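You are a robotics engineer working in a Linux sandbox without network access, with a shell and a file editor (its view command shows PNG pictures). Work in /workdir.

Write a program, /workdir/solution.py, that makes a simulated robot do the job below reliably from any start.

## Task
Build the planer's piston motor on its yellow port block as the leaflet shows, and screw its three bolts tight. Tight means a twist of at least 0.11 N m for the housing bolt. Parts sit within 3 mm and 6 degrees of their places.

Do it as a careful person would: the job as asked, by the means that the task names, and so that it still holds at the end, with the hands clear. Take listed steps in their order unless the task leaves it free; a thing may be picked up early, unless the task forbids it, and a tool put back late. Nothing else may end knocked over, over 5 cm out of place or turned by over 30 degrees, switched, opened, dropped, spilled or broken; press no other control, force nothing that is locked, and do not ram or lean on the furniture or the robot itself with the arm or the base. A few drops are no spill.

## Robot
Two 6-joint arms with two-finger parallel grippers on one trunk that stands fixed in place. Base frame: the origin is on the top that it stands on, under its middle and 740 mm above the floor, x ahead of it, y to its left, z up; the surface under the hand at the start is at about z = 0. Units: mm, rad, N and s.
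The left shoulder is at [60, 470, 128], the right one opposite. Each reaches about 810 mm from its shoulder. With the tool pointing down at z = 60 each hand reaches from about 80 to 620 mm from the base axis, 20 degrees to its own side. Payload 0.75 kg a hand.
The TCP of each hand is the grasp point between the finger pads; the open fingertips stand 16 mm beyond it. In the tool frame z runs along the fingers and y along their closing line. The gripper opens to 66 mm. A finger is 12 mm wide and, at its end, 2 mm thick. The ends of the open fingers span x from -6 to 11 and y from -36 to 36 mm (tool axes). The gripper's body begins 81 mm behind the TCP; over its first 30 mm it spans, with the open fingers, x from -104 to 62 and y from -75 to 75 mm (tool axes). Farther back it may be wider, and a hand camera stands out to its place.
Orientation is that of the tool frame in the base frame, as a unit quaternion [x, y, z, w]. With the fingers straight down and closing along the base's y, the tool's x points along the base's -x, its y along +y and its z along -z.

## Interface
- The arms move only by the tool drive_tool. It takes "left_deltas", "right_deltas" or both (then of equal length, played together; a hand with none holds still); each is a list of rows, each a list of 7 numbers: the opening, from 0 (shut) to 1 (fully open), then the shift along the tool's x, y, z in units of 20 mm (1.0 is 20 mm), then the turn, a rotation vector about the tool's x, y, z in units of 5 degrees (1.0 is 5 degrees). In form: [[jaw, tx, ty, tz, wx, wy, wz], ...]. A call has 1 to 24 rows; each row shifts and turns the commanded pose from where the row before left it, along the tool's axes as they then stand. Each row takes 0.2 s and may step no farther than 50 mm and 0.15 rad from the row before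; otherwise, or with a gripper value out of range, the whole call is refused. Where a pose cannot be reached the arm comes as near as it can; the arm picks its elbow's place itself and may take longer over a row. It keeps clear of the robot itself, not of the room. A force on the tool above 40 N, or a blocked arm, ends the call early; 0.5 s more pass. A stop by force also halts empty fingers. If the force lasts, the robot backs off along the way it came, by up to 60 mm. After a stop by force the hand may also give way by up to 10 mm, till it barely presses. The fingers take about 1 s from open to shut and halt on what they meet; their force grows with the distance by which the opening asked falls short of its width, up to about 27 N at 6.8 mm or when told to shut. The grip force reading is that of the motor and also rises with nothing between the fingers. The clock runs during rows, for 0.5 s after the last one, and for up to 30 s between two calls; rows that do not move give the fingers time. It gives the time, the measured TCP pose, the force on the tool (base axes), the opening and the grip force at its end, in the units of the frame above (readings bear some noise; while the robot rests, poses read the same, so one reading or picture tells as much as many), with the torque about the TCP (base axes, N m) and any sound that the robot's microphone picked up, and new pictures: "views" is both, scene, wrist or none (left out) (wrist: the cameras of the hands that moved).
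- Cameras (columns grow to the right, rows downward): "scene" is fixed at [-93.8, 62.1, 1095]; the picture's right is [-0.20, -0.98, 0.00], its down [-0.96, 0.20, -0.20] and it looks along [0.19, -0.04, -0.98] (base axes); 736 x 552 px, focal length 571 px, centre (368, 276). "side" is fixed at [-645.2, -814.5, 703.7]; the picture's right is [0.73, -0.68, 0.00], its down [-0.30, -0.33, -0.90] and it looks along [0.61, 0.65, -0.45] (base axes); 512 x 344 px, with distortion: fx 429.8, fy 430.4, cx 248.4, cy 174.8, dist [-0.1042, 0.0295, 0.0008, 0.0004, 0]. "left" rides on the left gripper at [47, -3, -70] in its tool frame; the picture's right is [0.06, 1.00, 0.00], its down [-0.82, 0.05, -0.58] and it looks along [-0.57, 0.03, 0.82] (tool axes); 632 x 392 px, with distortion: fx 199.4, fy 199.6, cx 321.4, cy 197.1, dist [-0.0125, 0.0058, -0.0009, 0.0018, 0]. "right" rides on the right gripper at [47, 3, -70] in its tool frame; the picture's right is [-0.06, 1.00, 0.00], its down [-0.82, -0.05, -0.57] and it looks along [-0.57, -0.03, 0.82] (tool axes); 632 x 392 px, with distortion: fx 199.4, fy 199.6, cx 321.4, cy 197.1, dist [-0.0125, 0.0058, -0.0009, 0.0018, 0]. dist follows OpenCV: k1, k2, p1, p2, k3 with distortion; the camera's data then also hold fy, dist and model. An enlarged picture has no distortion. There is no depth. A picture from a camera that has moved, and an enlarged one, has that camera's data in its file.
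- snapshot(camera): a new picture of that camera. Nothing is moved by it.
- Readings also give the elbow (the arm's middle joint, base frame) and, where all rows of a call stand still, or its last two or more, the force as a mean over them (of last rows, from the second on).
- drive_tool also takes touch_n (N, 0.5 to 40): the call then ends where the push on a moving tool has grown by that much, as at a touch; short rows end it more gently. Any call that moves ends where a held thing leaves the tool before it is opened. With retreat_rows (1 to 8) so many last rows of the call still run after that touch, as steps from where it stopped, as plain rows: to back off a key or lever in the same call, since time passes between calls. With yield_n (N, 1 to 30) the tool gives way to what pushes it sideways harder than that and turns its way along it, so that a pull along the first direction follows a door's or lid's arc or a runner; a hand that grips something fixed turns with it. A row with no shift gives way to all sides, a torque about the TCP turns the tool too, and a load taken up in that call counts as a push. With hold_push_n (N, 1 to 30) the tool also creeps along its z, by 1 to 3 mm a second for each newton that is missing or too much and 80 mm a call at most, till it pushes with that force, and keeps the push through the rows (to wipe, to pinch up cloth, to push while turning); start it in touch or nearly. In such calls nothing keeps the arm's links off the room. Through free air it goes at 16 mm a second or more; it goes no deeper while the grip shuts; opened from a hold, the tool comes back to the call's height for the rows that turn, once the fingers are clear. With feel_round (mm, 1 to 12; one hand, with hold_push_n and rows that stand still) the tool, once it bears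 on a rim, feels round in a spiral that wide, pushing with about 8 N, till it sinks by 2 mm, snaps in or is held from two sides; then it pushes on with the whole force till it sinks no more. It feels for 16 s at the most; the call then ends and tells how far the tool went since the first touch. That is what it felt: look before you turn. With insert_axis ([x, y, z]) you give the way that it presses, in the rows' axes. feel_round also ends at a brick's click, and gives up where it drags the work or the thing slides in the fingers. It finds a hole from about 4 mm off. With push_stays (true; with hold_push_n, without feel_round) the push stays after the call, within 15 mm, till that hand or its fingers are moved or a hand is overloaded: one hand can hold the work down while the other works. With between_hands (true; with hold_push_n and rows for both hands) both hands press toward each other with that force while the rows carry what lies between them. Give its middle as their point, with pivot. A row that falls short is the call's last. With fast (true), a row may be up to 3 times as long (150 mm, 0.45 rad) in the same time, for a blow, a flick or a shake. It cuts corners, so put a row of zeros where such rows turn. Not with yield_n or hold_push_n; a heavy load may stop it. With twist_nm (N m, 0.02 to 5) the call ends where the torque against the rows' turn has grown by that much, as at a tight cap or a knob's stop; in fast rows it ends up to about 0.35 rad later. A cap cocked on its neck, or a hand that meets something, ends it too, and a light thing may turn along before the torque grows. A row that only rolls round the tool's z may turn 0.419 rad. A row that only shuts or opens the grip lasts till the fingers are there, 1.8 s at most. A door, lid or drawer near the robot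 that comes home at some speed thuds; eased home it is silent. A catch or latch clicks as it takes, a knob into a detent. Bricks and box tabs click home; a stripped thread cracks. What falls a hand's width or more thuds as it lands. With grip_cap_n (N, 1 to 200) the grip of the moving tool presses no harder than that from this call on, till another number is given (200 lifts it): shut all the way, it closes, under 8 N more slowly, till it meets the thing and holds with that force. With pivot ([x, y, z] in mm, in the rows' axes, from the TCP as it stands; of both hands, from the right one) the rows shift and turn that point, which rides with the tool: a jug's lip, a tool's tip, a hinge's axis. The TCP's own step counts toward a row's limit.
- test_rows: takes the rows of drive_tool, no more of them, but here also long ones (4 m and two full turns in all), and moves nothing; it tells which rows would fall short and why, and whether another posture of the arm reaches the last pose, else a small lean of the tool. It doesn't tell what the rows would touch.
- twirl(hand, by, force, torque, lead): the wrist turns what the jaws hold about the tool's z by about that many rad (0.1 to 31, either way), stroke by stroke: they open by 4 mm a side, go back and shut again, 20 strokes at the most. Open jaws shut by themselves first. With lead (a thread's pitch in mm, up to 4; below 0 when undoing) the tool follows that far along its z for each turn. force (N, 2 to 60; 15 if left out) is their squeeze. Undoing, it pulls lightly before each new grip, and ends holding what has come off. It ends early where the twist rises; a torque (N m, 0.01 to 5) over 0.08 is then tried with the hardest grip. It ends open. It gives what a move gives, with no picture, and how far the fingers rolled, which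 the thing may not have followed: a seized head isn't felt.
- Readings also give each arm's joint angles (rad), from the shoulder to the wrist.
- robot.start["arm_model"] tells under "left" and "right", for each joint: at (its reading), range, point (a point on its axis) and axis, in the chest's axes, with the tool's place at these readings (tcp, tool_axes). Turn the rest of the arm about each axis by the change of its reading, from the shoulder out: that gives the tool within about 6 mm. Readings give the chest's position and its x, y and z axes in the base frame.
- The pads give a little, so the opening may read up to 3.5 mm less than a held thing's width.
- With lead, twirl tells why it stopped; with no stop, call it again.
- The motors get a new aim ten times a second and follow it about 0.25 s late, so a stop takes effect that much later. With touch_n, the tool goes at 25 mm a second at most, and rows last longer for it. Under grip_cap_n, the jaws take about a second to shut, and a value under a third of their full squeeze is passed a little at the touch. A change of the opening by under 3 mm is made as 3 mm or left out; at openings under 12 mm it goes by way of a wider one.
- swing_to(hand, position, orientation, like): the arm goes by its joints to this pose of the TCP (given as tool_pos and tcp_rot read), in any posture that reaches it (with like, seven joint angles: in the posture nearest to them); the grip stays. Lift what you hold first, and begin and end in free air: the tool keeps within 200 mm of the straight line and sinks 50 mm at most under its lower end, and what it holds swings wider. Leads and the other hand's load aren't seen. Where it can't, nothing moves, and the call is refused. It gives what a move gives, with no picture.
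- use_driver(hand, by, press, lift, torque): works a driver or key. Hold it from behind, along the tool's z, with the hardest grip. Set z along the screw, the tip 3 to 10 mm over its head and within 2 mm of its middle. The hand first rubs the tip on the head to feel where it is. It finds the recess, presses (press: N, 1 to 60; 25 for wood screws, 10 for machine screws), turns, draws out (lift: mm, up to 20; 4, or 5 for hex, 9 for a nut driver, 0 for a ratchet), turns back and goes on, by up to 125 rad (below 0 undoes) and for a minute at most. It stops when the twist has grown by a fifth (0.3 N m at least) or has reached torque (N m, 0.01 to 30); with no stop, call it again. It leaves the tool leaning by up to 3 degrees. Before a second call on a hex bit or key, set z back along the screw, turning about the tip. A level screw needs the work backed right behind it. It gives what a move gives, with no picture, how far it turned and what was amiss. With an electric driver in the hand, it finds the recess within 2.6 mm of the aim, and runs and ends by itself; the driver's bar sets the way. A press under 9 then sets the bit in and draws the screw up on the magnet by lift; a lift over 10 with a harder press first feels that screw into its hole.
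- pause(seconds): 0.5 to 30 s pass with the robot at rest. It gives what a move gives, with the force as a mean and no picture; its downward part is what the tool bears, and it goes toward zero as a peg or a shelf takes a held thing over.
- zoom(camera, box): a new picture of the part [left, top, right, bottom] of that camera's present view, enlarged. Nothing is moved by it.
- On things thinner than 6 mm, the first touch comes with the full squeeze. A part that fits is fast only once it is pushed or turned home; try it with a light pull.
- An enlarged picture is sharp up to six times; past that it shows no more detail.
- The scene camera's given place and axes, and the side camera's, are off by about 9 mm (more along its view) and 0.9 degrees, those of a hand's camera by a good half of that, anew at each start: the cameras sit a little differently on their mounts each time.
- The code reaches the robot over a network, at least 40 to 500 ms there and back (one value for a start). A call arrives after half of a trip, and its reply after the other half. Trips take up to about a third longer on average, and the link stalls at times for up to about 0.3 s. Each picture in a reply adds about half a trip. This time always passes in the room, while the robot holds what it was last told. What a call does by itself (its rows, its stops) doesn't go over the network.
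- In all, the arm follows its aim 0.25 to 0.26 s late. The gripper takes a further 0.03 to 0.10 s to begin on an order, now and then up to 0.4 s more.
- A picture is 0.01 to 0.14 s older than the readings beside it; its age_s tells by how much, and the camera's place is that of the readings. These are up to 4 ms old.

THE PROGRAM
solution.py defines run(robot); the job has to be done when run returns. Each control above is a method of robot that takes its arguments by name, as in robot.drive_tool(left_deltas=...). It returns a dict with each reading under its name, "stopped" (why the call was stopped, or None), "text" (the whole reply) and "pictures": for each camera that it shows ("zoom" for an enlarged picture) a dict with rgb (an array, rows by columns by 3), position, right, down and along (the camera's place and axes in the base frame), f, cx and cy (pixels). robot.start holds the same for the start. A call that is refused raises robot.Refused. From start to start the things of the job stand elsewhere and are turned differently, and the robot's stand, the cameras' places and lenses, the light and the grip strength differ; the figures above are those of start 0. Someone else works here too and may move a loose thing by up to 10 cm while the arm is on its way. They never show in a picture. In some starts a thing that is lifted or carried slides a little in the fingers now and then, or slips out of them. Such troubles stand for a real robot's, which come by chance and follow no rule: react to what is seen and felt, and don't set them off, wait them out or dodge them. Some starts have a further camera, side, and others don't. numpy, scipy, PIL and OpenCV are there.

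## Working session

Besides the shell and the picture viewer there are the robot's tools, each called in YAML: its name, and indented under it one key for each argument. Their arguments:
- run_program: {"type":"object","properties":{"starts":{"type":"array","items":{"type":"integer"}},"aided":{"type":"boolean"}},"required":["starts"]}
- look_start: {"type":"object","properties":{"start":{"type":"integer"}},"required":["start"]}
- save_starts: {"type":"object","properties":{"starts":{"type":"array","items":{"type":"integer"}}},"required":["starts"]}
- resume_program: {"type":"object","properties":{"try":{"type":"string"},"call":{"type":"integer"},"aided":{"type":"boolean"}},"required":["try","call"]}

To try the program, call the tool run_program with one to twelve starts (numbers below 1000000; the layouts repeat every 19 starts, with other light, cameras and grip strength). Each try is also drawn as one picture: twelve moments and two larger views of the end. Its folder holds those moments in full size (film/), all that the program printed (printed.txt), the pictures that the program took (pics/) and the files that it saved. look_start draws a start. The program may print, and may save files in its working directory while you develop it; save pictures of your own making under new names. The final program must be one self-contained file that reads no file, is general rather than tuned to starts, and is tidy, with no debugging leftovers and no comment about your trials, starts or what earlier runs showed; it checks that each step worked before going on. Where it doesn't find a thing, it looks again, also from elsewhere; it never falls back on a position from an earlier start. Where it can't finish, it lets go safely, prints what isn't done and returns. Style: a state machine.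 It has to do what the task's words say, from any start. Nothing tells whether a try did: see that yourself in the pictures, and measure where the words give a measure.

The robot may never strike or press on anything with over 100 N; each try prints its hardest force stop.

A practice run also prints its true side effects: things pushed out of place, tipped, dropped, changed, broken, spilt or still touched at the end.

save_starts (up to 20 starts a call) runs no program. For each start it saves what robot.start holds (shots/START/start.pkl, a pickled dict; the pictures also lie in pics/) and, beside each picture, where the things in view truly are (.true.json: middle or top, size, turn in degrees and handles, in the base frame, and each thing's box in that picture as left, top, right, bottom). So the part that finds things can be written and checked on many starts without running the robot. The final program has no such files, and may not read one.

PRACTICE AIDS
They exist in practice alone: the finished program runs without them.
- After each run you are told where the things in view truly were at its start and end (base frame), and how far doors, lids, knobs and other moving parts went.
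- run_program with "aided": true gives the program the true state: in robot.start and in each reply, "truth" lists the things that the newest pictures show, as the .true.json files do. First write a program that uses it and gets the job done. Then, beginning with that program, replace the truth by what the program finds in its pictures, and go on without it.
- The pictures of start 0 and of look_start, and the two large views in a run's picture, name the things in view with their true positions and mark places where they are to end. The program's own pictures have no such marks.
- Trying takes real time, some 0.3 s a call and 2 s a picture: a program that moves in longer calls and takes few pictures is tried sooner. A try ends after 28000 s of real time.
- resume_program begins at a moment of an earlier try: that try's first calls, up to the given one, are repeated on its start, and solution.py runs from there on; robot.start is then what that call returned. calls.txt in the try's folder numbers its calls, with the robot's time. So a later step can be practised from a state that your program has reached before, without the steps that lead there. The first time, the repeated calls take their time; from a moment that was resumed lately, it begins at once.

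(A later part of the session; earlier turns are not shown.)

```bash
cd /workdir; cat src/20_vision.py src/25_fingers.py src/30_estimate.py
```

```text
# --------------------------------------------------------------------------------------- vision

class View:
    """A picture without distortion. `mask` marks the pixels to ignore, such as those of the fingers."""

    def __init__(self, picture):
        self.rgb = picture["rgb"]
        self.f = picture["f"]
        self.centre = np.array([picture["cx"], picture["cy"]]) - 0.5
        axes = np.array([picture["right"], picture["down"], picture["along"]], float).T
        self.given = pose(picture["position"], Rotation.from_matrix(axes).as_matrix())
        self.image = cv2.GaussianBlur(32 * np.sqrt(self.rgb.astype(np.float32) + 16), (0, 0), 0.8)
        self.lightness = 2 * np.log(np.median(self.image[::8, ::8, 1]))
        self.mask = np.zeros(self.rgb.shape[:2], np.uint8)

    def project(self, points):
        """Pixels of points given in the camera's frame."""
        return self.f * points[..., :2] / np.maximum(points[..., 2:], 1.0) + self.centre

    def shows(self, pixels, border=3):
        height, width = self.mask.shape
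        u, v = np.round(pixels).astype(int).T
        inside = (u >= border) & (u < width - border) & (v >= border) & (v < height - border)
        inside[inside] = self.mask[v[inside], u[inside]] == 0
        return inside

    def sample(self, image, pixels):
        u, v = (np.ascontiguousarray(pixels[..., i], np.float32) for i in (0, 1))
        return cv2.remap(image, u, v, cv2.INTER_LINEAR, borderMode=cv2.BORDER_REPLICATE)

    def tints(self, pixels):
        """How much warmer than wood the colour is, and how much lighter than most of the picture."""
        red, green, blue = np.moveaxis(2 * np.log(self.sample(self.image, pixels)), -1, 0)
        return np.dstack([np.clip(red - blue - 0.35, -0.3, 0.55), np.clip(green - self.lightness, -0.8, 0.1)])

    def normals(self, points, tangents):
        """Pixels of edge points, and the edges' normals in the picture."""
        pixels = self.project(points)
        step = self.project(points + 0.01 * tangents) - pixels
        step /= np.linalg.norm(step, axis=1, keepdims=True) + 1e-12
        return pixels, np.c_[step[:, 1], -step[:, 0]]

    def crossings(self, pixels, normals, reach):
        """Offsets and strengths (0 to 1) of the picture's edges that cross the given normals."""
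        offsets = np.arange(-reach - 2, reach + 3, dtype=float)
        along = np.c_[-normals[:, 1], normals[:, 0]]
        line = pixels[:, None] + offsets[:, None] * normals[:, None]
        left, middle, right = (self.sample(self.image, line + k * along[:, None]) for k in (-1.2, 0, 1.2))
        smooth = (left + middle + right) / 3
        slope = np.linalg.norm(smooth[:, 2:] - smooth[:, :-2], axis=2) / 2
        askew = np.linalg.norm(right - left, axis=2)[:, 2:-2] / 2.4
        before, here, after = slope[:, :-2], slope[:, 1:-1], slope[:, 2:]
        peak = (here > before) & (here >= after)
        shift = np.where(peak, 0.5 * (before - after) / np.minimum(before - 2 * here + after, -1e-6), 0)
        clear = np.maximum(here - 1.5 * askew, 0)
        return offsets[2:-2] + shift, np.where(peak, clear ** 2 / (clear ** 2 + 12.0 ** 2), 0)


def visible_edges(view, shape, T, others=()):
    """The shape's edge points that the view shows, with their directions, in the camera's frame.

    T is its pose in that frame. `others` lists what may hide it, as (shape, pose less T's position).
    """
    points, tangents = shape.contours(inv(T)[:3, 3])
    points, tangents = apply(T, points), tangents @ T[:3, :3].T
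    keep = np.flatnonzero((points[:, 2] > 10) & view.shows(view.project(points)))
    screens = [(screen, pose(T[:3, 3]) @ place, -1.0) for screen, place in others]
    for screen, place, slack in screens + [(shape, T, 0.12)]:
        back = inv(place)
        keep = keep[~screen.hides(apply(back, points[keep]), back[:3, 3], slack)]
    return points[keep], tangents[keep]


class Fit:
    """A pose in the camera's frame, and what the picture tells of it.

    `support` (0 to 1) is how well the picture bears it out at `count` edge points; `merit` is that
    less a toll for straying from where it was expected.
    """

    def __init__(self, T, count=0, support=0.0, merit=0.0, information=np.zeros((6, 6))):
        self.T, self.count, self.support, self.merit, self.information = T, count, support, merit, information


def pixel_jacobian(view, points, normals, origin):
    """How edge points move along their normals under a twist about `origin`."""
    scale = view.f / points[:, 2:]
    pull = scale * np.c_[normals, -(normals * points[:, :2]).sum(axis=1) / points[:, 2]]
    return np.c_[pull, np.cross(points - origin, pull)]


def fit_edges(view, shape, T, prior, doubt, others, blur):
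    """Refines a pose T whose edges may be off by `blur` pixels. `doubt` is the prior's covariance."""
    stiffness = np.linalg.inv(doubt)
    for stage, sigma in enumerate([s for s in (8, 5, 3, 2, 1.4) if s <= blur] + [1.0, 0.8]):
        if stage % 2 == 0:
            points, tangents = visible_edges(view, shape, T, others)
            if len(points) < 12:
                return Fit(prior)
            local, local_tangents = apply(inv(T), points), tangents @ T[:3, :3]
        anchors, normals = view.normals(apply(T, local), local_tangents @ T[:3, :3].T)
        offsets, strengths = view.crossings(anchors, normals, int(2.5 * sigma + 2))
        for _ in range(6):
            points = apply(T, local)
            gaps = offsets - ((view.project(points) - anchors) * normals).sum(axis=1)[:, None]
            votes = strengths * np.exp(-0.5 * (gaps / sigma) ** 2)
            total = votes.sum(axis=1)
            pulls = (votes * gaps).sum(axis=1) / (total + 1e-9)
            weights = total / (total + 0.25) / (6 * sigma ** 2)
            J = pixel_jacobian(view, points, normals, T[:3, 3])
            information = J.T @ (J * weights[:, None])
            T = moved(T, np.linalg.solve(information + stiffness,
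                                         J.T @ (weights * pulls) + stiffness @ twist_between(T, prior)))
    support, stray = votes.max(axis=1).mean(), twist_between(prior, T)
    return Fit(T, len(points), support, support - 0.004 * stray @ stiffness @ stray, information)


def shift_search(view, points, tangents, reach):
    """The turn about the camera, by up to `reach` pixels, that lays edge points best on the picture's edges."""
    pixels, normals = view.normals(points, tangents)
    scale = min(1.0, 24 / reach)
    reach = int(np.ceil(reach * scale))
    field = edge_field(cv2.resize(view.image, None, fx=scale, fy=scale, interpolation=cv2.INTER_AREA))
    field = cv2.copyMakeBorder(field, *[reach + 1] * 4, cv2.BORDER_CONSTANT, value=0)
    u, v = np.round((pixels + 0.5) * scale - 0.5).astype(int).T + 1
    template = np.zeros((np.ptp(v) + 1, np.ptp(u) + 1, 2), np.float32)
    np.add.at(template, (v - v.min(), u - u.min()), doubled(normals))
    window = field[v.min():v.max() + 2 * reach + 1, u.min():u.max() + 2 * reach + 1]
    shift = (np.array(cv2.minMaxLoc(cv2.matchTemplate(window, template, cv2.TM_CCORR))[3]) - reach) / scale
    middle = pixels.mean(axis=0) - view.centre
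    a, b = (np.r_[p, view.f] / np.linalg.norm(np.r_[p, view.f]) for p in (middle, middle + shift))
    return rot(np.cross(a, b))


def locate(view, shape, prior, doubt, others=()):
    """Fits a shape that is expected at `prior`, searching as widely as the covariance `doubt` asks."""
    points, tangents = visible_edges(view, shape, prior, others)
    if len(points) < 12:
        return Fit(prior)
    J = pixel_jacobian(view, points, view.normals(points, tangents)[1], prior[:3, 3])
    blur = np.sqrt(((J @ doubt) * J).sum(axis=1).max())
    axis = prior[:3, 2]
    swing = min(2 * np.sqrt(axis @ doubt[3:, 3:] @ axis), shape.period / 2)
    count = int(swing * shape.radius / 3 + 0.5)
    seeds = [prior @ upright(yaw=yaw) for yaw in np.arange(-count, count + 1) * swing / (count + 0.5)]
    lean = np.sqrt(np.linalg.eigvalsh(prior[:3, :2].T @ doubt[3:, 3:] @ prior[:3, :2])[0])
    if lean * shape.height > 8:
        seeds += [prior @ pose(rotation=rot([x, y, 0])) for x, y in np.r_[ring(0.7 * lean, 6), ring(1.4 * lean, 10)]]
    fits = []
    for T in seeds:
        fits.append(fit_edges(view, shape, T, prior, doubt, others, min(blur + 1, 3)))
        points, tangents = visible_edges(view, shape, T, others)
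        if blur > 3 and len(points) >= 12:
            turn = shift_search(view, points, tangents, 2.5 * blur)
            T = pose(turn @ T[:3, 3], (turn if blur > 25 else np.eye(3)) @ T[:3, :3])
            fits.append(fit_edges(view, shape, T, prior, doubt, others, 2 + blur / 4))
    return max(fits, key=lambda fit: fit.merit)


def tint_pattern(shape, eye):
    """Points on a rod and beside it, as seen from the eye, with weights for their tints."""
    side, points, weights = np.cross(UP, eye) / np.hypot(*eye[:2]), [], []
    for z0, z1, on, beside, tint in TINTS[shape][1]:
        for offsets, sign in (([on, 0.6 * on], 1), ([beside, beside + 2], -1)):
            patch = [UP * z + side * y for z in np.arange(z0, z1, 2) for y in np.r_[offsets, np.negative(offsets)]]
            points += patch
            weights += [np.multiply(tint, sign / len(patch))] * len(patch)
    return np.array(points), np.array(weights)


def tint_merit(view, shape, T):
    """What the colours say for (above 0) or against a rod that is seen from the side at T."""
    points, weights = tint_pattern(shape, inv(T)[:3, 3])
    pixels = view.project(apply(T, points))
    return (weights * view.tints(pixels[None])[0])[view.shows(pixels)].sum() - TINTS[shape][0]


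def doubled(directions):
    """Directions as vectors at twice their angle, so that opposite ones are alike."""
    x, y = directions[..., 0], directions[..., 1]
    return np.stack([x * x - y * y, 2 * x * y], axis=-1)


def edge_field(image, soften=1.0):
    """Each pixel's edge direction as a doubled vector, of length near 1 on a clear edge."""
    slopes = np.stack([cv2.Sobel(image, cv2.CV_32F, 1, 0), cv2.Sobel(image, cv2.CV_32F, 0, 1)], axis=-1) / 8
    field = doubled(slopes).sum(axis=2) / ((slopes ** 2).sum(axis=(2, 3)) + 14.0 ** 2)[..., None]
    return cv2.GaussianBlur(field.astype(np.float32), (0, 0), soften)


def attitudes(shape, floors, tilts, step):
    """Poses of a shape that rests on a floor with its middle over the origin, `step` mm apart at its ends."""
    poses = []
    for tilt in tilts:
        lever = max(shape.height * np.sin(tilt), shape.radius) / 2 if tilt else shape.radius
        for yaw in np.arange(0, (2 * np.pi if tilt else shape.period) + 1e-6, step / lever):
            T = pose(rotation=rot(UP * yaw) @ rot([0, tilt, 0])) @ pose(-shape.middle)
            poses += [raised(T, floor - shape.bottom(T)) for floor in floors]
    return poses


def flattened(shape, T, eye):
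    """What a shape should look like from the eye, cast onto the nearest of a few levels.

    Gives points there, each with the weights for its edge's doubled direction and for its tints.
    """
    local = apply(inv(T), eye)
    points, tangents = shape.contours(local)
    shown = ~shape.hides(points, local, 0.12)
    points, tangents = apply(T, points[shown]), tangents[shown] @ T[:3, :3].T
    tangents = tangents - (eye - points) / (eye - points)[:, 2:] * tangents[:, 2:]
    lengths = np.linalg.norm(tangents, axis=1, keepdims=True) + 1e-9
    weights = np.c_[-doubled(tangents / lengths) * np.minimum(lengths, 1), np.zeros((len(points), 2))]
    weights /= np.sqrt(np.minimum(lengths, 1).sum())
    if shape in RODS:
        patch, tints = tint_pattern(shape, local)
        points, weights = np.r_[points, apply(T, patch)], np.r_[weights, np.c_[0 * tints, 12 * tints]]
    rays = (eye - points) / (eye - points)[:, 2:]
    return np.round(points + rays * (np.round(points[:, 2:] / 6) * 6 - points[:, 2:]), 3), weights


def plan_search(view, camera, shape, floors, tilts, area, count):
    """The `count` places in an area (x0, y0, x1, y1) where a shape matches the picture best, as (score, pose)."""
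    cell = np.clip(max(shape.radius, shape.height / 2) / 28, 1.0, 2.5)
    eye = camera[:3, 3] - np.array([area[0] + area[2], area[1] + area[3], 0]) / 2
    margin = int((max(shape.radius, shape.height / 2 * any(tilts)) + 16) / cell)
    xs, ys = (area[i] + cell * np.arange(-margin, int((area[i + 2] - area[i]) / cell) + margin + 1) for i in (0, 1))
    grid = np.stack(np.meshgrid(xs, ys), axis=-1)
    image = cv2.GaussianBlur(view.image, (0, 0), max(0.3, 0.4 * cell * view.f / np.linalg.norm(eye)))

    @functools.lru_cache(None)
    def field(z):
        pixels = view.project(apply(inv(camera), np.dstack([grid, np.full(grid.shape[:2], z)])))
        shown = view.shows(pixels.reshape(-1, 2)).reshape(*grid.shape[:2], 1)
        return np.dstack([edge_field(view.sample(image, pixels)), view.tints(pixels)]) * shown

    poses = attitudes(shape, floors, tilts, 2 * cell)
    height, width = len(ys) - 2 * margin, len(xs) - 2 * margin
    best, owner = np.full((height, width), -1.0), 0
    for index, T in enumerate(poses):
        points, weights = flattened(shape, T, eye)
        cells, score = np.clip(np.round(points[:, :2] / cell).astype(int) + margin, 0, 2 * margin), 0
        for z in np.unique(points[:, 2]):
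            u, v = cells[points[:, 2] == z].T
            template = np.zeros((np.ptp(v) + 1, np.ptp(u) + 1, 4), np.float32)
            np.add.at(template, (v - v.min(), u - u.min()), weights[points[:, 2] == z])
            window = field(z)[v.min():v.max() + height, u.min():u.max() + width]
            score = score + cv2.matchTemplate(window, template, cv2.TM_CCORR)
        best, owner = np.maximum(best, score), np.where(score > best, index, owner)
    places = []
    for _ in range(count):
        v, u = np.unravel_index(best.argmax(), best.shape)
        places.append((best[v, u], pose((xs[u + margin], ys[v + margin], 0)) @ poses[owner[v, u]]))
        cv2.circle(best, (int(u), int(v)), int(15 / cell), -1.0, -1)
    return places


class Fingers:
    """The edges of a gripper's two fingers at one opening, in the tool frame."""

    period, radius = 0.0, 40.0
    NEAR, FAR, OUTER = np.array([[0.194, 0.105, -1], [-0.353, 0.098, -1], [0.198, 0.453, -1]])

    def __init__(self, width):
        near, far = np.array([7.8, width / 2 - 0.05, TIP]), np.array([-2.25, width / 2 - 0.05, TIP])
        outer = near + [0, 1.55, 0]
        lines = [(near, far, 24), (near, outer, 3), (near, near + 45 * self.NEAR, 30),
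                 (far, far + 45 * self.FAR, 45), (outer, outer + 45 * self.OUTER, 45)]
        points = np.vstack([np.linspace(a, b, 2 * count + 1)[1::2] for a, b, count in lines])
        tangents = np.vstack([np.tile((b - a) / np.linalg.norm(b - a), (count, 1)) for a, b, count in lines])
        knuckle, root = outer + 58 * self.OUTER, far + 78 * self.FAR
        cover = np.array([far, near, outer, knuckle, knuckle + [0, 90, 0], root + [0, 90, 0], root])
        mirror = np.array([1, -1, 1])
        self.points, self.tangents = np.r_[points, points * mirror], np.r_[tangents, tangents * mirror]
        self.covers = [cover, cover * mirror]

    def contours(self, eye):
        return self.points, self.tangents

    def hides(self, points, eye, slack):
        return np.zeros(len(points), bool)

    def mask(self, view, mount):
        """Marks the fingers in a view from the camera at `mount`."""
        for cover in self.covers:
            corners = np.round(view.project(apply(inv(mount), cover))).astype(np.int32)
            cv2.fillPoly(view.mask, [corners], 1)
            cv2.polylines(view.mask, [corners], True, 1, int(3 + view.f / 60))


# ------------------------------------------------------------------------------------- estimate

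class Thing:
    """A part or a fixture. It rests at `place`, maybe in a `rack`, or is carried by the arm `holder`."""

    def __init__(self, shape, rack=None):
        self.shape, self.rack, self.place, self.holder = shape, rack, None, None

    @property
    def pose(self):
        return self.holder.tool() @ self.holder.grip if self.holder else self.place

    def nudge(self, twist):
        self.place = moved(self.place, twist)

    def source(self):
        """The member whose unknowns set the thing's pose, and how the pose changes with them."""
        if self.holder:
            return self.holder, self.holder.riding(self.holder.grip)[1]
        return self, np.eye(6)

    @property
    def middle(self):
        return apply(self.pose, self.shape.middle)

    def corners(self, margin=0.0):
        return self.shape.box(self.pose, margin)

    def clearances(self, points):
        """For each of its solids, how far the points lie beside it, and the height of its top."""
        T, shape = self.pose, self.shape
        if is_fallen(T):
            axis = apply(T, np.linspace(0 * UP, shape.height * UP, 20))
            gaps = np.linalg.norm(points[:, None, :2] - axis[:, :2], axis=2).min(axis=1)
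            return [(gaps - shape.radius, axis[:, 2].max() + shape.radius)]
        return [(solid.gaps(apply(inv(T), points)), T[2, 3] + solid.top) for solid in shape.solids]


class SceneCamera:
    name = "scene"

    def __init__(self, robot, estimate):
        self.lens = View(robot.start["pictures"]["scene"])
        self.pose = self.lens.given
        estimate.reset(self, spread(self.pose, [7, 7, 14, 0.012, 0.012, 0.012]))

    def nudge(self, twist):
        self.pose = moved(self.pose, twist)

    def as_camera(self):
        """The camera's pose, and how that changes with its six unknowns."""
        return self.pose, np.eye(6)


class Estimate:
    """A Kalman filter over six unknowns of each member: a pose, or an arm's joint offsets."""

    def __init__(self):
        self.members, self.P = [], np.zeros((0, 0))

    def span(self, member):
        if member not in self.members:
            self.members.append(member)
            self.P = np.pad(self.P, (0, 6))
        first = 6 * self.members.index(member)
        return slice(first, first + 6)

    def loosen(self, member, covariance):
        span = self.span(member)
        self.P[span, span] += covariance

    def reset(self, member, covariance):
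        span = self.span(member)
        self.P[span], self.P[:, span] = 0, 0
        self.P[span, span] = covariance

    def sighting(self, eye, thing):
        """The pose in which a camera should see a thing, its covariance and its derivative."""
        camera, camera_jacobian = eye.as_camera()
        axes = np.kron(np.eye(2), camera[:3, :3].T)
        H = np.zeros((6, len(self.P)))
        member, jacobian = thing.source()
        H[:, self.span(member)] = axes @ jacobian
        H[:, self.span(eye)] = -axes @ carried(thing.pose[:3, 3] - camera[:3, 3]) @ camera_jacobian
        T = inv(camera) @ thing.pose
        distance = np.linalg.norm(T[:3, 3])
        noise = np.diag(np.r_[[0.0007 * distance] * 3, [0.15 / thing.shape.radius] * 3] ** 2)
        noise[:3, :3] += 0.003 ** 2 * np.outer(T[:3, 3], T[:3, 3])
        return T, H @ self.P @ H.T + noise, H

    def update(self, eye, thing, fit):
        T, doubt, H = self.sighting(eye, thing)
        stiffness = np.linalg.inv(doubt)
        gain = self.P @ H.T @ stiffness
        self.P = self.P - gain @ (doubt - np.linalg.inv(stiffness + fit.information)) @ gain.T
        self.P = (self.P + self.P.T) / 2
        for member, step in zip(self.members, (gain @ twist_between(T, fit.T)).reshape(-1, 6)):
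            member.nudge(step)
            self.loosen(member, np.diag((0.03 * step) ** 2))
```

```bash
cd /workdir; cat src/40_arm.py
```

```text
# ------------------------------------------------------------------------------------------ arms

JOINTS = [0, 1, 3, 4, 5, 6]
STIFFNESS = np.array([100, 240, 220, 30, 40, 10]) * 1000.0


class Chain:
    """The kinematics of an arm's six joints in the base frame."""

    def __init__(self, start, side):
        model = start["arm_model"][side]
        chest = pose(start["chest position"], np.array(start["chest axes"]).T)
        axes = np.array(model["axis"])[JOINTS] @ chest[:3, :3].T
        self.axes = axes / np.linalg.norm(axes, axis=1, keepdims=True)
        self.points = apply(chest, np.array(model["point"])[JOINTS])
        self.zero = np.array(model["at"])[JOINTS]
        self.low, self.high = np.array(model["range"])[JOINTS].T
        self.tool = chest @ pose(model["tcp"], Rotation.from_matrix(np.array(model["tool_axes"]).T).as_matrix())

    def forward(self, joints):
        """The tool's pose and its twist for a unit turn of each joint."""
        T, axes, points = np.eye(4), [], []
        for axis, point, angle in zip(self.axes, self.points, joints - self.zero):
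            axes.append(T[:3, :3] @ axis)
            points.append(apply(T, point))
            R = rot(axis * angle)
            T = T @ pose(point - R @ point, R)
        T = T @ self.tool
        return T, np.c_[np.cross(axes, T[:3, 3] - points), axes].T

    def inverse(self, target, joints):
        for _ in range(60):
            T, J = self.forward(joints)
            step = np.linalg.solve(J, twist_between(T, target))
            if np.abs(step).max() < 1e-6 and joints[2] > 0.15:
                return np.r_[joints[:5], wrap(joints[5])]
            joints = joints + step * min(1.0, 0.2 / np.abs(step).max())
        raise Trouble("a pose is out of reach")


class Friction:
    """A joint rests anywhere within `play` of its aim plus `sag`. Both grow with the arm's reach.

    Each joint has four terms: sag, play and their growth. They are learnt while the arm moves.
    """

    TERMS = np.array([[0, 20, 5, 0, 1, 0], [2.5, 17.5, 7.5, 2.5, 3, 3], [0, 5.5, 0, 0, 0, 0], [0, 3.1, 0, 0, 0, 0]]).T / 1000
    SPREADS = np.array([[2, 7, 4, 2, 3, 2], [1, 4, 2, 1, 1, 1], [0.5, 2, 1, 0.5, 0.5, 0.5], [0, 1, 0.5, 0, 0, 0]]).T / 1000
    DRIFT = np.array([0.4, 1, 0.8, 0.5, 0.7, 0.4]) / 1000
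    NOISE = np.array([1.5, 3, 4, 2.5, 3.5, 2.5]) / 1000

    def __init__(self):
        self.terms, self.P = self.TERMS.copy(), np.array([np.diag(row ** 2) for row in self.SPREADS])

    def band(self, reach):
        """The joints' sag and play."""
        sag, play = (self.terms[:, :2] + self.terms[:, 2:] * (reach - 400) / 100).T
        return sag, np.maximum(play, 0.001)

    def learn(self, reach, heading, miss):
        for joint in np.flatnonzero(heading):
            self.P[joint, 0, 0] += self.DRIFT[joint] ** 2 + (0.15 * miss[joint]) ** 2
            self.P[joint, 1, 1] += (0.05 * miss[joint]) ** 2
            slope = np.kron([1, (reach - 400) / 100], [1, -heading[joint]])
            shared = self.P[joint] @ slope
            gain = shared / (slope @ shared + self.NOISE[joint] ** 2)
            self.terms[joint] += gain * np.clip(miss[joint], -4 * self.NOISE[joint], 4 * self.NOISE[joint])
            self.P[joint] -= np.outer(gain, shared)
        self.terms = np.clip(self.terms, self.TERMS - 5 * self.SPREADS, self.TERMS + 5 * self.SPREADS)


class Arm:
    """An arm with its gripper and camera.

    `joints` are the joint readings, `offsets` what the true angles differ from them, and `aim`
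    what the motors were last told. The arm is `adrift` while that aim is not known exactly.
    """

    def __init__(self, robot, side, estimate):
        self.robot, self.name, self.estimate = robot, side, estimate
        self.chain = Chain(robot.start, side)
        self.offsets = np.zeros(6)
        self.friction = Friction()
        self.joints = self.aim = np.array(robot.start[side + "_joint angles"])[JOINTS]
        self.adrift, self.jaw = True, 1.0
        self.load, self.grip, self.held_width = None, None, 0.0
        self.lens = View(robot.start["pictures"][side])
        self.mount = inv(self.chain.tool) @ self.lens.given
        estimate.reset(self, np.eye(6) * 0.035 ** 2)
        self.take_reading(robot.start)

    def nudge(self, step):
        self.offsets = self.offsets + step

    def tool(self, joints=None):
        """Where the tool truly is, at the present readings or at the given ones."""
        return self.chain.forward((self.joints if joints is None else joints) + self.offsets)[0]

    def riding(self, T):
        """The pose of a frame that is fixed to the tool, and how it changes with the joints."""
        tool, J = self.chain.forward(self.joints + self.offsets)
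        return tool @ T, carried(tool[:3, :3] @ T[:3, 3]) @ J

    def as_camera(self):
        return self.riding(self.mount)

    def take_reading(self, reply):
        """Merges the coarse joint readings with the finer reading of the tool's position."""
        coarse = np.array(reply[self.name + "_joint angles"])[JOINTS]
        T, J = self.chain.forward(coarse)
        gap = reply[self.name + "_tool_pos"] - T[:3, 3]
        joints = coarse + J[:3].T @ np.linalg.solve(J[:3] @ J[:3].T + np.eye(3) * 120.0 ** 2, gap)
        change = (np.square(joints - self.joints) * [1, 1, 1, 1, 1, 0.1]).sum()
        self.estimate.loosen(self, np.eye(6) * (0.0003 ** 2 + 0.008 ** 2 * change / (1 + 1.5 * change)))
        self.joints, self.width = joints, reply[self.name + "_grip_width"]
        self.twist = reply[self.name + "_ft_torque"][2]

    def rows(self, aims, longest=1.0):
        """The rows that lead through a list of joint aims. Each is at most `longest` times the usual limit."""
        rows, here = [], self.chain.forward(self.aim)[0]
        for aim in aims:
            twist = twist_between(here, self.chain.forward(aim)[0])
            count = int(max(np.linalg.norm(twist[:3]) / 48, np.linalg.norm(twist[3:]) / 0.14) / longest) + 1
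            for _ in range(count):
                step = twist.reshape(2, 3) @ here[:3, :3] / count
                rows.append([self.jaw, *(step[0] / 20).tolist(), *(step[1] / (5 * DEG)).tolist()])
                here = moved(here, twist / count)
        return rows

    def drive(self, aims):
        """Plays a list of joint aims. Raises Trouble where the robot stops the move."""
        stop = self.play(self.rows(aims), aims[-1])
        if stop:
            raise Trouble(stop)

    def play(self, rows, aim, **options):
        """Sends rows that end at `aim`. Tells why the robot stopped them, if it did."""
        for first in range(0, len(rows), 24):
            reply = self.robot.drive_tool(**{self.name + "_deltas": rows[first:first + 24]}, **options)
            self.take_reading(reply)
            if reply["stopped"]:
                self.aim, self.adrift = self.joints, True
                return reply["stopped"]
        self.aim, sag = aim, self.band(self.joints)[0]
        if np.linalg.norm(self.tool(aim + sag)[:3, 3] - self.tool()[:3, 3]) > 28:
            self.aim, self.adrift = self.joints - sag, True
            return "the arm fell short"
        return None

    def roll(self, angle, pace, **options):
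        """Turns the last joint alone, `pace` rad a row. Tells why the robot stopped it, if it did."""
        count = int(abs(angle) / pace) + 1
        rows = [[self.jaw, 0, 0, 0, 0, 0, angle / count / (5 * DEG)]] * count
        return self.play(rows, self.aim + angle * np.eye(6)[5], **options)

    def bob(self, height):
        """Goes quickly up and down again, twice."""
        up = self.chain.forward(self.aim)[0][2, :3] * height / 20
        rows = [[self.jaw, *(share * up).tolist(), 0, 0, 0] for share in (0.5, 0.5, -1, 1, -1, 0, 0)]
        stop = self.play(rows, self.aim, fast=True)
        self.adrift = True
        if stop:
            raise Trouble(stop)

    def reach(self, joints):
        return np.linalg.norm(self.chain.forward(joints)[0][:2, 3] - self.chain.points[0, :2])

    def band(self, joints):
        """The joints' sag and play in a posture, with the load's weight."""
        sag, play = self.friction.band(self.reach(joints))
        give = -self.chain.forward(joints)[1][2] * (WEIGHTS.get(self.load.shape, 0) if self.load else 0) / STIFFNESS
        return sag + give, play + 0.3 * np.abs(give)

    def follow(self, path, free=True):
        """Leads the joints along a path of readings, then eases the aims so that nothing creeps on."""
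        heading = np.sign(path[-1] - self.joints) * (np.abs(path[-1] - self.joints) > 2e-4)
        moving, aims, here = heading != 0, [], self.joints
        for joints in path:
            sag, play = self.band(joints)
            heading = np.where(moving & (np.abs(joints - here) > 2e-4), np.sign(joints - here), heading)
            if not aims:
                aims.append(np.where(moving, here - sag + 0.8 * heading * play, self.aim))
            aims.append(np.where(moving, joints - sag + heading * play, self.aim))
            here = joints
        self.drive(aims + [aims[-1]] * 2 + [aims[-1] - heading * play])
        if free and not self.adrift:
            self.friction.learn(self.reach(here), heading, self.joints - here)
            self.adrift = np.linalg.norm(self.tool()[:3, 3] - self.tool(here)[:3, 3]) > 12

    def joints_for(self, target):
        return self.chain.inverse(target, self.joints + self.offsets) - self.offsets

    def strain(self, target):
        """How awkward the posture at a tool pose is. It is very great where the arm cannot take it."""
        try:
            joints = self.joints_for(target)
        except (Trouble, np.linalg.LinAlgError):
            return 1e6
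        margins = np.r_[joints - self.chain.low, self.chain.high - joints, joints[2] - 0.2, joints[4] - 0.35]
        return 2 * (joints[3] ** 2 + joints[5] ** 2) + 1000 * (np.minimum(margins - 0.3, 0) ** 2).sum()

    def clears_body(self, target):
        """Whether the tool can come down to a pose without the arm meeting the robot's own body."""
        above = self.joints_for(raised(target, 150))
        aims = [*np.linspace(self.aim, above, 7)[1:], self.joints_for(raised(target, -3))]
        return "robot's body" not in self.robot.test_rows(**{self.name + "_deltas": self.rows(aims, 20)})["text"]

    def line(self, start, goal, pace):
        """A path of readings that takes the tool straight from `start` to `goal`, `pace` mm a row."""
        ends = [self.chain.forward(joints)[0][:3, 3] for joints in (start, goal)]
        count = int(max(np.linalg.norm(ends[1] - ends[0]) / pace, np.abs(goal - start).max() / 0.11)) + 1
        path = []
        for share in np.arange(1, count + 1) / count:
            joints = start + share * (goal - start)
            T = pose(ends[0] + share * (ends[1] - ends[0]), self.chain.forward(joints)[0][:3, :3])
            path.append(self.chain.inverse(T, joints))
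        return path

    def move(self, *targets, pace=35.0, free=True):
        path = [self.joints]
        for target in targets:
            path += self.line(path[-1], self.chain.inverse(target, path[-1] + self.offsets) - self.offsets, pace)
        self.follow(path[1:], free)

    def lower(self, target, pace, stage):
        """Goes down in stages. Short ones keep the hand from pressing hard on what it may meet."""
        drop = abs(self.tool()[2, 3] - target[2, 3])
        for height in np.linspace(drop, 0, int(drop / stage) + 2)[1:]:
            self.move(raised(target, height), pace=pace)
            if self.tool()[2, 3] > target[2, 3] + height + 9:
                raise Trouble("the hand is held up")

    def trim(self, target, point, slack):
        """Takes out a small error with as few joints as will do, since the large ones stick most.

        `slack` is what may remain: the shifts of `point` (in the tool frame), then the tool's turns.
        """
        tool, J = self.chain.forward(self.joints + self.offsets)
        scale = carried(tool[:3, :3] @ point) / np.array(slack)[:, None]
        error, J = scale @ twist_between(tool, target), scale @ J
        if np.abs(error).max() < 1:
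            return True
        for joints in ([3, 4, 5], [0, 3, 4, 5], [2, 3, 4, 5], [1, 3, 4, 5], [0, 2, 3, 4, 5], list(range(6))):
            step = np.zeros(6)
            step[joints] = np.linalg.lstsq(J[:, joints], error, rcond=None)[0]
            if np.abs(error - J @ step).max() < 0.7:
                break
        self.follow([self.joints + step * (np.abs(J * step).max(axis=0) > 0.3)])
        return False

    def steer(self, target, point, slack):
        if not any(self.trim(target, point, slack) for _ in range(7)):
            if np.linalg.norm(apply(target, point) - apply(self.tool(), point)) > 6:
                raise Trouble("the hand does not get there")

    def push(self, force):
        """Presses with a force (base axes) on what the tool touches."""
        J = self.chain.forward(self.joints + self.offsets)[1]
        give = J[:3].T @ force / STIFFNESS
        sag, play = self.band(self.joints)
        self.drive([self.joints - sag + give + np.clip(give / 0.004, -1, 1) * play] * 3)

    def relax(self):
        self.drive([self.joints - self.band(self.joints)[0]])

    def settle(self):
        """Swings a little way up. Steps add up their errors; a swing leaves the robot's own aim known again."""
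        joints = self.joints_for(raised(self.tool(), 8))
        aim = joints - self.band(joints)[0]
        T = self.chain.forward(aim)[0]
        try:
            reply = self.robot.swing_to(
                hand=self.name, position=T[:3, 3].tolist(), like=np.insert(aim, 2, 0).tolist(),
                orientation=Rotation.from_matrix(T[:3, :3]).as_quat().tolist())
        except self.robot.Refused:
            return
        self.take_reading(reply)
        self.aim, self.adrift = (self.joints, True) if reply["stopped"] else (aim, False)

    def holds(self):
        """Whether the fingers still have their load between them."""
        return self.load is not None and abs(self.width - self.held_width) < 3

    def set_jaw(self, width):
        self.jaw = float(np.clip(width / OPENING, 0, 1))
        self.drive([self.aim])

    @contextlib.contextmanager
    def light_grip(self, force):
        """Eases the grip to a force for a while."""
        still = [[self.jaw, 0, 0, 0, 0, 0, 0]] * 3
        try:
            self.play(still, self.aim, grip_cap_n=force)
            yield
        finally:
            self.play(still, self.aim, grip_cap_n=200)

    def bearing(self, point):
        """The direction from the shoulder to a point: the heading at which the wrist is not rolled."""
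        dx, dy = np.asarray(point)[:2] - self.chain.points[0, :2]
        return np.arctan2(dy, dx)
```

```bash
cd /workdir; cat src/50_sight.py src/70_fitting.py
```

```text
# ---------------------------------------------------------------------------------------- sight

SEEN = 0.25
LOW = 38.0


class Sight:
    """Takes pictures and keeps the estimate of where the things and the hands are."""

    def __init__(self, robot):
        self.robot, self.estimate, self.things = robot, Estimate(), []
        self.scene = SceneCamera(robot, self.estimate)
        self.arms = [Arm(robot, side, self.estimate) for side in ("left", "right")]

    def picture(self, eye, points=None, most=3.5):
        """A new view, enlarged as far as still shows all the points."""
        size = np.array(eye.lens.mask.shape[::-1], float)
        half, middle = size / 2, size / 2
        if points is not None:
            pixels = np.clip(eye.lens.project(apply(inv(eye.as_camera()[0]), points)), 0, size)
            half = half * max((np.ptp(pixels, axis=0) / size).max(), 1 / most)
            middle = np.clip((pixels.min(axis=0) + pixels.max(axis=0)) / 2, half, size - half)
        box = np.round(np.r_[middle - half, middle + half]).astype(int).tolist()
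        view = View(self.robot.zoom(camera=eye.name, box=box)["pictures"]["zoom"])
        if eye is not self.scene:
            Fingers(eye.width).mask(view, eye.mount)
        return view

    def calibrate(self, arm):
        """Finds where the hand's camera sits, from the edges of the fingers. Tells whether it did."""
        view, fingers, nominal = self.picture(arm), Fingers(arm.width), inv(arm.mount)
        view.mask[:] = 0
        lever = carried(nominal[:3, 3])
        doubt = lever @ np.diag(np.square([4, 4, 5, 0.007, 0.007, 0.007])) @ lever.T
        fits = []
        for depth in np.arange(-12, 13, 3):
            T = pose((0, 0, depth)) @ nominal
            T[:3, 3] = shift_search(view, *visible_edges(view, fingers, T), 30) @ T[:3, 3]
            fits.append(fit_edges(view, fingers, T, nominal, doubt, (), 3))
        fit = max(fits, key=lambda fit: fit.support)
        if fit.support > 0.55:
            arm.mount = inv(fit.T)
        return fit.support > 0.55

    def expect(self, thing, T, shift, rise=0.3, lean=0.002, turn=0.03):
        """Notes that a thing rests near T, within about so many mm and rad."""
        thing.place, thing.holder = T, None
        lever = carried(T[:3, :3] @ -thing.shape.middle * np.sin(tilt_of(T)))
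        doubt = np.diag(np.square([shift, shift, rise, 0, 0, 0.1 * is_fallen(T)]))
        doubt += spread(T, [0, 0, 0, lean, lean, turn])
        self.estimate.reset(thing, lever @ doubt @ lever.T)
        if thing not in self.things:
            self.things.append(thing)

    def forget(self, *things):
        self.things = [thing for thing in self.things if thing not in things]

    def screens(self, eye, thing):
        """What may hide part of a thing from a camera, as `visible_edges` takes it."""
        back = inv(eye.as_camera()[0])

        def cone(thing):
            middle, size = apply(back, thing.middle), np.hypot(thing.shape.radius, thing.shape.height / 2)
            return middle / np.linalg.norm(middle), np.arcsin(min(1, size / np.linalg.norm(middle)))

        def overlaps(a, b):
            return np.arccos(np.clip(a[0] @ b[0], -1, 1)) < a[1] + b[1]
        frame = pose(rotation=back[:3, :3]) @ pose(-thing.pose[:3, 3])
        return [(other.shape, frame @ other.pose) for other in self.things
                if other is not thing and overlaps(cone(other), cone(thing))]

    def match(self, eye, view, thing):
        T, doubt, _ = self.estimate.sighting(eye, thing)
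        fit = locate(view, thing.shape, T, doubt, self.screens(eye, thing))
        if thing.shape in RODS and is_fallen(thing.pose):
            fit.merit += tint_merit(view, thing.shape, fit.T)
        return fit

    def observe(self, eye, view, thing):
        """Fits a thing in a view and takes the fit into the estimate. Tells whether it was seen."""
        fit = self.match(eye, view, thing)
        if fit.merit > SEEN:
            self.estimate.update(eye, thing, fit)
        return fit.merit > SEEN

    def look(self, arm, things, focus=(), margin=10.0):
        """One picture from a hand: checks its load and places the things. Gives those that it shows."""
        focus = list(focus) + ([arm.load] if arm.load else [])
        view = self.picture(arm, np.vstack([thing.corners(margin) for thing in focus]))
        if arm.load:
            self.check_grip(arm, view)
        return [thing for thing in things if self.observe(arm, view, thing)]

    def spot(self, arm, thing, margin, marks=()):
        """Places a thing that has to be in view, with the help of the marks round it."""
        if thing not in self.look(arm, [*marks, thing], [thing], margin):
            raise Trouble("the %s is not where it should be" % thing.shape.name)

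    def check_swing(self, arm, pivot):
        """Finds how far a rod has swung in the fingers about a point in the tool frame."""
        shape, fits = arm.load.shape, []
        view = self.picture(arm, apply(arm.tool(), [(x, y, 15 + z) for x, z in ring(shape.height, 12) for y in (-20, 20)
                                                    if z > -1]))
        before = slant_of(arm.grip)
        for slant in np.sign(before) * np.arange(abs(before) + 8 * DEG, -50 * DEG, -8 * DEG):
            grip = pose(pivot, rot([0, before - slant, 0])) @ pose(-pivot) @ arm.grip
            axes = np.kron(np.eye(2), arm.mount[:3, :3].T) @ carried(grip[:3, 3] - pivot)
            doubt = axes @ np.diag(np.square([1.5, 0.5, 1.5, 0.008, 0.06, 0.06])) @ axes.T
            fits.append(locate(view, shape, inv(arm.mount) @ grip, doubt))
        arm.grip = arm.mount @ max(fits, key=lambda fit: (fit.merit - 0.2) * fit.count).T

    def check_grip(self, arm, view):
        """Measures how the load sits in the fingers, where it may have slid."""
        T = inv(arm.mount) @ arm.grip
        axes = np.kron(np.eye(2), arm.mount[:3, :3].T) @ carried(arm.grip[:3, 3] - [0, 0, TIP - 4])
        screens = self.screens(arm, arm.load)
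        fit, slid = (locate(view, arm.load.shape, T, axes @ np.diag(np.square(sigmas)) @ axes.T, screens)
                     for sigmas in ([1, 0.5, 1.5, 0.008, 0.02, 0.03], [3, 0.5, 4, 0.008, 0.08, 0.06]))
        if slid.support > fit.support + 0.06:
            fit = slid
        if fit.support < 0.15 or not arm.holds():
            raise Trouble("the %s is not seen in the fingers" % arm.load.shape.name)
        arm.grip = arm.mount @ fit.T

    def tile(self, eye, area, margin):
        """A view of an area (x0, y0, x1, y1), together with that area."""
        x0, y0, x1, y1 = np.add(area, [-margin, -margin, margin, margin])
        return self.picture(eye, [(x, y, z) for x in (x0, x1) for y in (y0, y1) for z in (0, 50)], 6), area

    def find_in_scene(self, tiles, shape, floor):
        """Searches the scene camera's views, each in its own area, for an upright shape. Gives (fit, first guess)."""
        camera, found = self.scene.pose, [(Fit(None), None)]
        places = [(score, T, view) for view, area in tiles
                  for score, T in plan_search(view, camera, shape, [floor], [0], area, 8)
                  if not self.occupied(T, shape)]
        for _, T, view in sorted(places, key=lambda place: -place[0])[:4]:
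            seen = inv(camera) @ T
            ray, doubt = seen[:3, 3] / np.linalg.norm(seen[:3, 3]), spread(seen, [2, 2, 2, 0.015, 0.015, 0.03])
            doubt[:3, :3] += 10 ** 2 * np.outer(ray, ray)
            fit = locate(view, shape, seen, doubt)
            if fit.support > 0.3 and self.is_kind(view, shape, fit.T):
                found.append((fit, T))
        return max(found, key=lambda entry: entry[0].support)

    def blotted(self, arm, view, but=None):
        """The view with all masked that the known things account for: their edges, and their tall solids whole."""
        back, rest = inv(arm.as_camera()[0]), copy.copy(view)
        rest.mask = view.mask.copy()
        for thing in set(self.things) - {but}:
            T = back @ thing.pose
            points = visible_edges(view, thing.shape, T)[0]
            for pixel, depth in zip(view.project(points).astype(int).tolist(), points[:, 2]):
                cv2.circle(rest.mask, pixel, int(1.5 + 1.2 * view.f / depth), 1, -1)
            for solid in thing.shape.solids:
                skin = apply(T, solid.skin())
                if thing.pose[2, 3] + solid.top > LOW and skin[:, 2].min() > 30:
                    cv2.fillConvexPoly(rest.mask, cv2.convexHull(view.project(skin).astype(np.int32)), 1)
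        return rest

    def rests(self, shape, T, eye):
        """The poses, along the line of sight to T, at which a shape rests on the bench or on a low thing."""
        ray, found = eye - apply(T, shape.middle), {}
        for floor in sorted({top for _, top in self.obstacles(T[None, :3, 3]) if top < LOW} | {0}, reverse=True):
            T = pose(ray / ray[2] * (floor - shape.bottom(T))) @ T
            tops = [top for gaps, top in self.obstacles(apply(T, [shape.middle])) if gaps[0] < 0]
            if floor in tops + [0] and floor < min(found, default=np.inf) - 6:
                found[floor] = T
        return list(found.values())

    def suppose(self, thing, T):
        """Expects a thing near a rough guess. A fallen rod lies flat where the ground under it is even."""
        shape, under = thing.shape, self.obstacles(apply(T, thing.shape.skin), thing)
        ground = np.max([np.where(gaps < 0, top, 0) for gaps, top in under] + [np.zeros(len(shape.skin))], axis=0)
        if is_fallen(T) and np.ptp(ground) < 2:
            attitude = rot(UP * azimuth_of(T)) @ rot([0, TILTS[shape][-1] * DEG, 0])
            T = pose(apply(T, shape.middle), attitude) @ pose(-shape.middle)
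            self.expect(thing, raised(T, ground[0] - shape.bottom(T)), 3.5, 0.6, 0.02, 0.5)
        else:
            self.expect(thing, T, 3.5, 2 if is_fallen(T) else 4, 0.1, 0.5)

    def trial(self, arm, view, thing, guess):
        """Fits a thing near a guess. Gives (merit, pose), with no merit where the thing cannot be."""
        self.suppose(thing, guess)
        fit = self.match(arm, view, thing)
        self.forget(thing)
        T = arm.as_camera()[0] @ fit.T
        possible = fit.merit > SEEN and thing.shape.bottom(T) > -8 and not self.occupied(T, thing.shape)
        return (fit.merit * min(1, fit.count / 120), T) if possible and self.is_kind(view, thing.shape, fit.T) else (0, T)

    def occupied(self, T, shape):
        """Whether a known thing is where this one would be."""
        middle, size = apply(T, [shape.middle]), 4 if shape is BOLT else min(shape.radius, 30)
        return any(gaps[0] < 0.3 * size and middle[0, 2] - min(size, shape.height / 2) + 3.5 < top
                   for gaps, top in self.obstacles(middle))

    def obstacles(self, points, but=None):
        return [entry for thing in self.things if thing is not but for entry in thing.clearances(points)]

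    def is_kind(self, view, shape, T):
        """Whether the view shows that shape at T, and not another part with the same round outline."""
        if shape not in DISCS:
            return True
        supports = {}
        for rival, face in DISCS.items():
            place = T @ upright(z=DISCS[shape] - face)
            supports[rival] = locate(view, rival, place, spread(place, [0.7, 0.7, 3, 0.01, 0.01, 2])).support
        return shape is next(rival for rival in DISCS if supports[rival] > 0.85 * max(supports.values()))


# -------------------------------------------------------------------------------------- fitting

SHIFTS = np.c_[np.r_[np.zeros((3, 2)), ring(0.9, 5), ring(1.6, 6)], np.zeros(14)]
TURNS = np.c_[np.zeros((14, 2)), DEG * np.array([0, 4, -4, 8, -8, 12, -12, 16, -16, 20, 2, -2, 6, -6])]
TIGHT = 0.16
PITCH = 1.25


class Level:
    """A point on a thing that the foot of a part has to pass, or to end at.

    `tries` lists the shifts and turns with which to try again where the part is held up there.
    """

    def __init__(self, thing, z, at=AXIS, tries=SHIFTS):
        self.thing, self.point, self.tries = thing, np.array([*at, z], float), tries

    def position(self):
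        return apply(self.thing.pose, self.point)


class Step:
    """A part, the narrow places on its way, its seat, and the things to steer by.

    The part ends turned like the thing that bears its seat. It is led until its foot is `end` above
    the seat, but the fingertips stay `tips` above it.
    """

    def __init__(self, part, gates, seat, marks, tips=-50.0, end=-3.0):
        self.part, self.gates, self.seat, self.marks = part, gates, seat, marks
        self.tips, self.end = tips, end
        self.hold, self.origin, self.pickup, self.troubles = None, None, None, 0

    def place(self):
        return upright(*self.seat.position(), yaw_of(self.seat.thing.pose))


class Fitter(Hands):
    """Leads held parts through narrow places to their seats, and drives the bolts."""

    def watch(self, step):
        """Looks at the held part and at the things to steer by, which may have been nudged."""
        for mark in step.marks[1:]:
            turn = 0.04 if mark.shape is ROTOR else 0.005
            self.estimate.loosen(mark, np.diag(np.square([0.1, 0.1, 0.03, 0.001, 0.001, turn])))
        if not self.look(self.arm, step.marks, step.marks[1:]):
            raise Trouble("the place for the %s is not seen" % step.part.shape.name)

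    def over(self, step, level, height, shift=(0, 0, 0)):
        """The tool's pose that holds the part upright, with its foot `height` above a level."""
        foot = level.position() + [*shift[:2], height]
        return upright(*foot, yaw_of(step.place()) + shift[2]) @ inv(self.arm.grip)

    def height(self, step, level):
        return step.part.pose[2, 3] - level.position()[2]

    def lowest(self, step, level):
        """How low the foot may be led, as a height above a level: a little past the seat, if the fingers allow."""
        fingers = hand_points(self.arm.width)
        tips = apply(inv(self.arm.grip), fingers[fingers[:, 2] > 0])[:, 2].min()
        return step.seat.position()[2] - level.position()[2] + max(step.end, step.tips + 0.5 - tips)

    def best_turn(self, step):
        """Of the turns at which the held part looks the same, the one that suits the hand best, as (cost, turn)."""
        arm, place = self.arm, step.place()
        seat, start = raised(place, self.lowest(step, step.seat)), pose(step.gates[0].position() + 30 * UP, place[:3, :3])

        def cost(turn):
            hand = inv(arm.grip @ upright(yaw=turn))
            return self.crowding(seat @ hand, arm.width + 9, arm.load) + arm.strain(seat @ hand) + arm.strain(start @ hand)
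        return min((cost(turn), turn) for turn in np.arange(0, 6.28, arm.load.shape.period or 10 * DEG))

    def sink(self, step, level, height, shift):
        """Lowers the part in short stages, so that it never presses hard where it is held up."""
        start = self.height(step, level)
        for stage in np.linspace(start, height, int(abs(start - height) / 14) + 2)[1:]:
            self.arm.move(self.over(step, level, stage, shift), pace=5, free=False)
            if self.height(step, level) > stage + 6:
                raise Trouble("the %s is held up" % step.part.shape.name)

    def enter(self, step, gate, turn):
        """Lowers the part through a gate; where it is held up, lifts it and aims anew. Gives the turn that did it."""
        arm = self.arm
        slack = [0.6, 0.6, 1.5, 0.012, 0.012, 0.012 if step.part.shape.period else 0.03]
        for shift in gate.tries + turn:
            arm.steer(self.over(step, gate, 2.5, shift), arm.grip[:3, 3], slack)
            self.watch(step)
            arm.steer(self.over(step, gate, 2.5, shift), arm.grip[:3, 3], slack)
            arm.move(self.over(step, gate, max(-6.5, self.lowest(step, gate)), shift), pace=3, free=False)
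            if self.height(step, gate) < -2.8 or self.height(step, step.seat) < 2:
                return shift * UP
            arm.move(raised(arm.tool(), 4), free=False)
        raise Trouble("the %s does not go in" % step.part.shape.name)

    def insert(self, step):
        """Carries the part through its gates and down to its seat, or to where it is let slide onto it."""
        turn = np.zeros(3)
        self.travel(self.arm, self.over(step, step.gates[0], 20))
        self.watch(step)
        self.arm.move(self.over(step, step.gates[0], 4), pace=8)
        for gate in step.gates:
            if self.height(step, gate) > 6:
                self.sink(step, gate, 3, turn)
            turn = self.enter(step, gate, turn)
        end = self.lowest(step, step.seat)
        self.sink(step, step.seat, end, turn)
        if end < 3:
            self.watch(step)
            if self.height(step, step.seat) > max(end, 0) + 2.8 or tilt_of(step.part.pose) > 6 * DEG:
                raise Trouble("the %s does not reach its seat" % step.part.shape.name)

    def square_up(self, step, rotor):
        """Turns the rotor back by the held shaft, where seeking the splines has dragged it round."""
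        for _ in range(4):
            error = wrap(yaw_of(rotor.pose) - yaw_of(self.block.pose), ROTOR.period)
            if abs(error) < 2 * DEG:
                return
            self.arm.move(step.part.pose @ upright(yaw=-error) @ inv(self.arm.grip), free=False)
            self.watch(step)

    def is_seated(self, step):
        error, shape = twist_between(step.place(), step.part.pose), step.part.shape
        turn = wrap(error[5], shape.period) if shape.period and shape is not BOLT else 0
        return max(np.hypot(*error[:2]), abs(error[2])) < 2.8 and max(tilt_of(step.part.pose), abs(turn)) < 5 * DEG

    def on_head(self, bolt, above):
        """The tool's pose over a bolt's head, square to its flats, with the wrist rolled far back."""
        heading = self.arm.bearing(bolt.middle) + 2.2
        heading += wrap(yaw_of(bolt.pose) + 30 * DEG - heading, BOLT.period)
        return pointing_down(apply(bolt.pose, UP * GRIPS[BOLT][0]) + UP * (TIP + above), heading)

    def stroke(self, step):
        """Turns a bolt as far as the wrist goes. Tells whether it stopped and then bore the full twist."""
        arm, bolt = self.arm, step.part
        arm.move(self.on_head(bolt, 11), pace=5)
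        self.spot(arm, bolt, 10, step.marks)
        arm.steer(self.on_head(bolt, 10), TIPS, [1, 1, 2, 0.012, 0.012, 0.06])
        arm.move(self.on_head(bolt, 0.5), pace=5)
        self.pinch(arm, self.on_head(bolt, 0), GRIPS[BOLT][1], 0.06)
        arm.push(-4 * UP)
        start, twists = arm.joints[5], []
        stopped = arm.roll(2.6 - start, 0.25, twist_nm=TIGHT)
        turned = arm.joints[5] - start
        if stopped:
            twists = [arm.twist for _ in range(3) if not arm.roll(0.07, 0.1)]
        bolt.place = bolt.place @ upright(z=-PITCH * turned / (2 * np.pi), yaw=-turned)
        self.estimate.loosen(bolt, np.diag(np.square([0.2, 0.2, 0.7, 0, 0, 0.1])))
        arm.relax()
        arm.set_jaw(23)
        arm.move(raised(arm.tool(), 12), pace=6, free=False)
        arm.settle()
        return len(twists) == 3 and np.median(twists) > TIGHT
```

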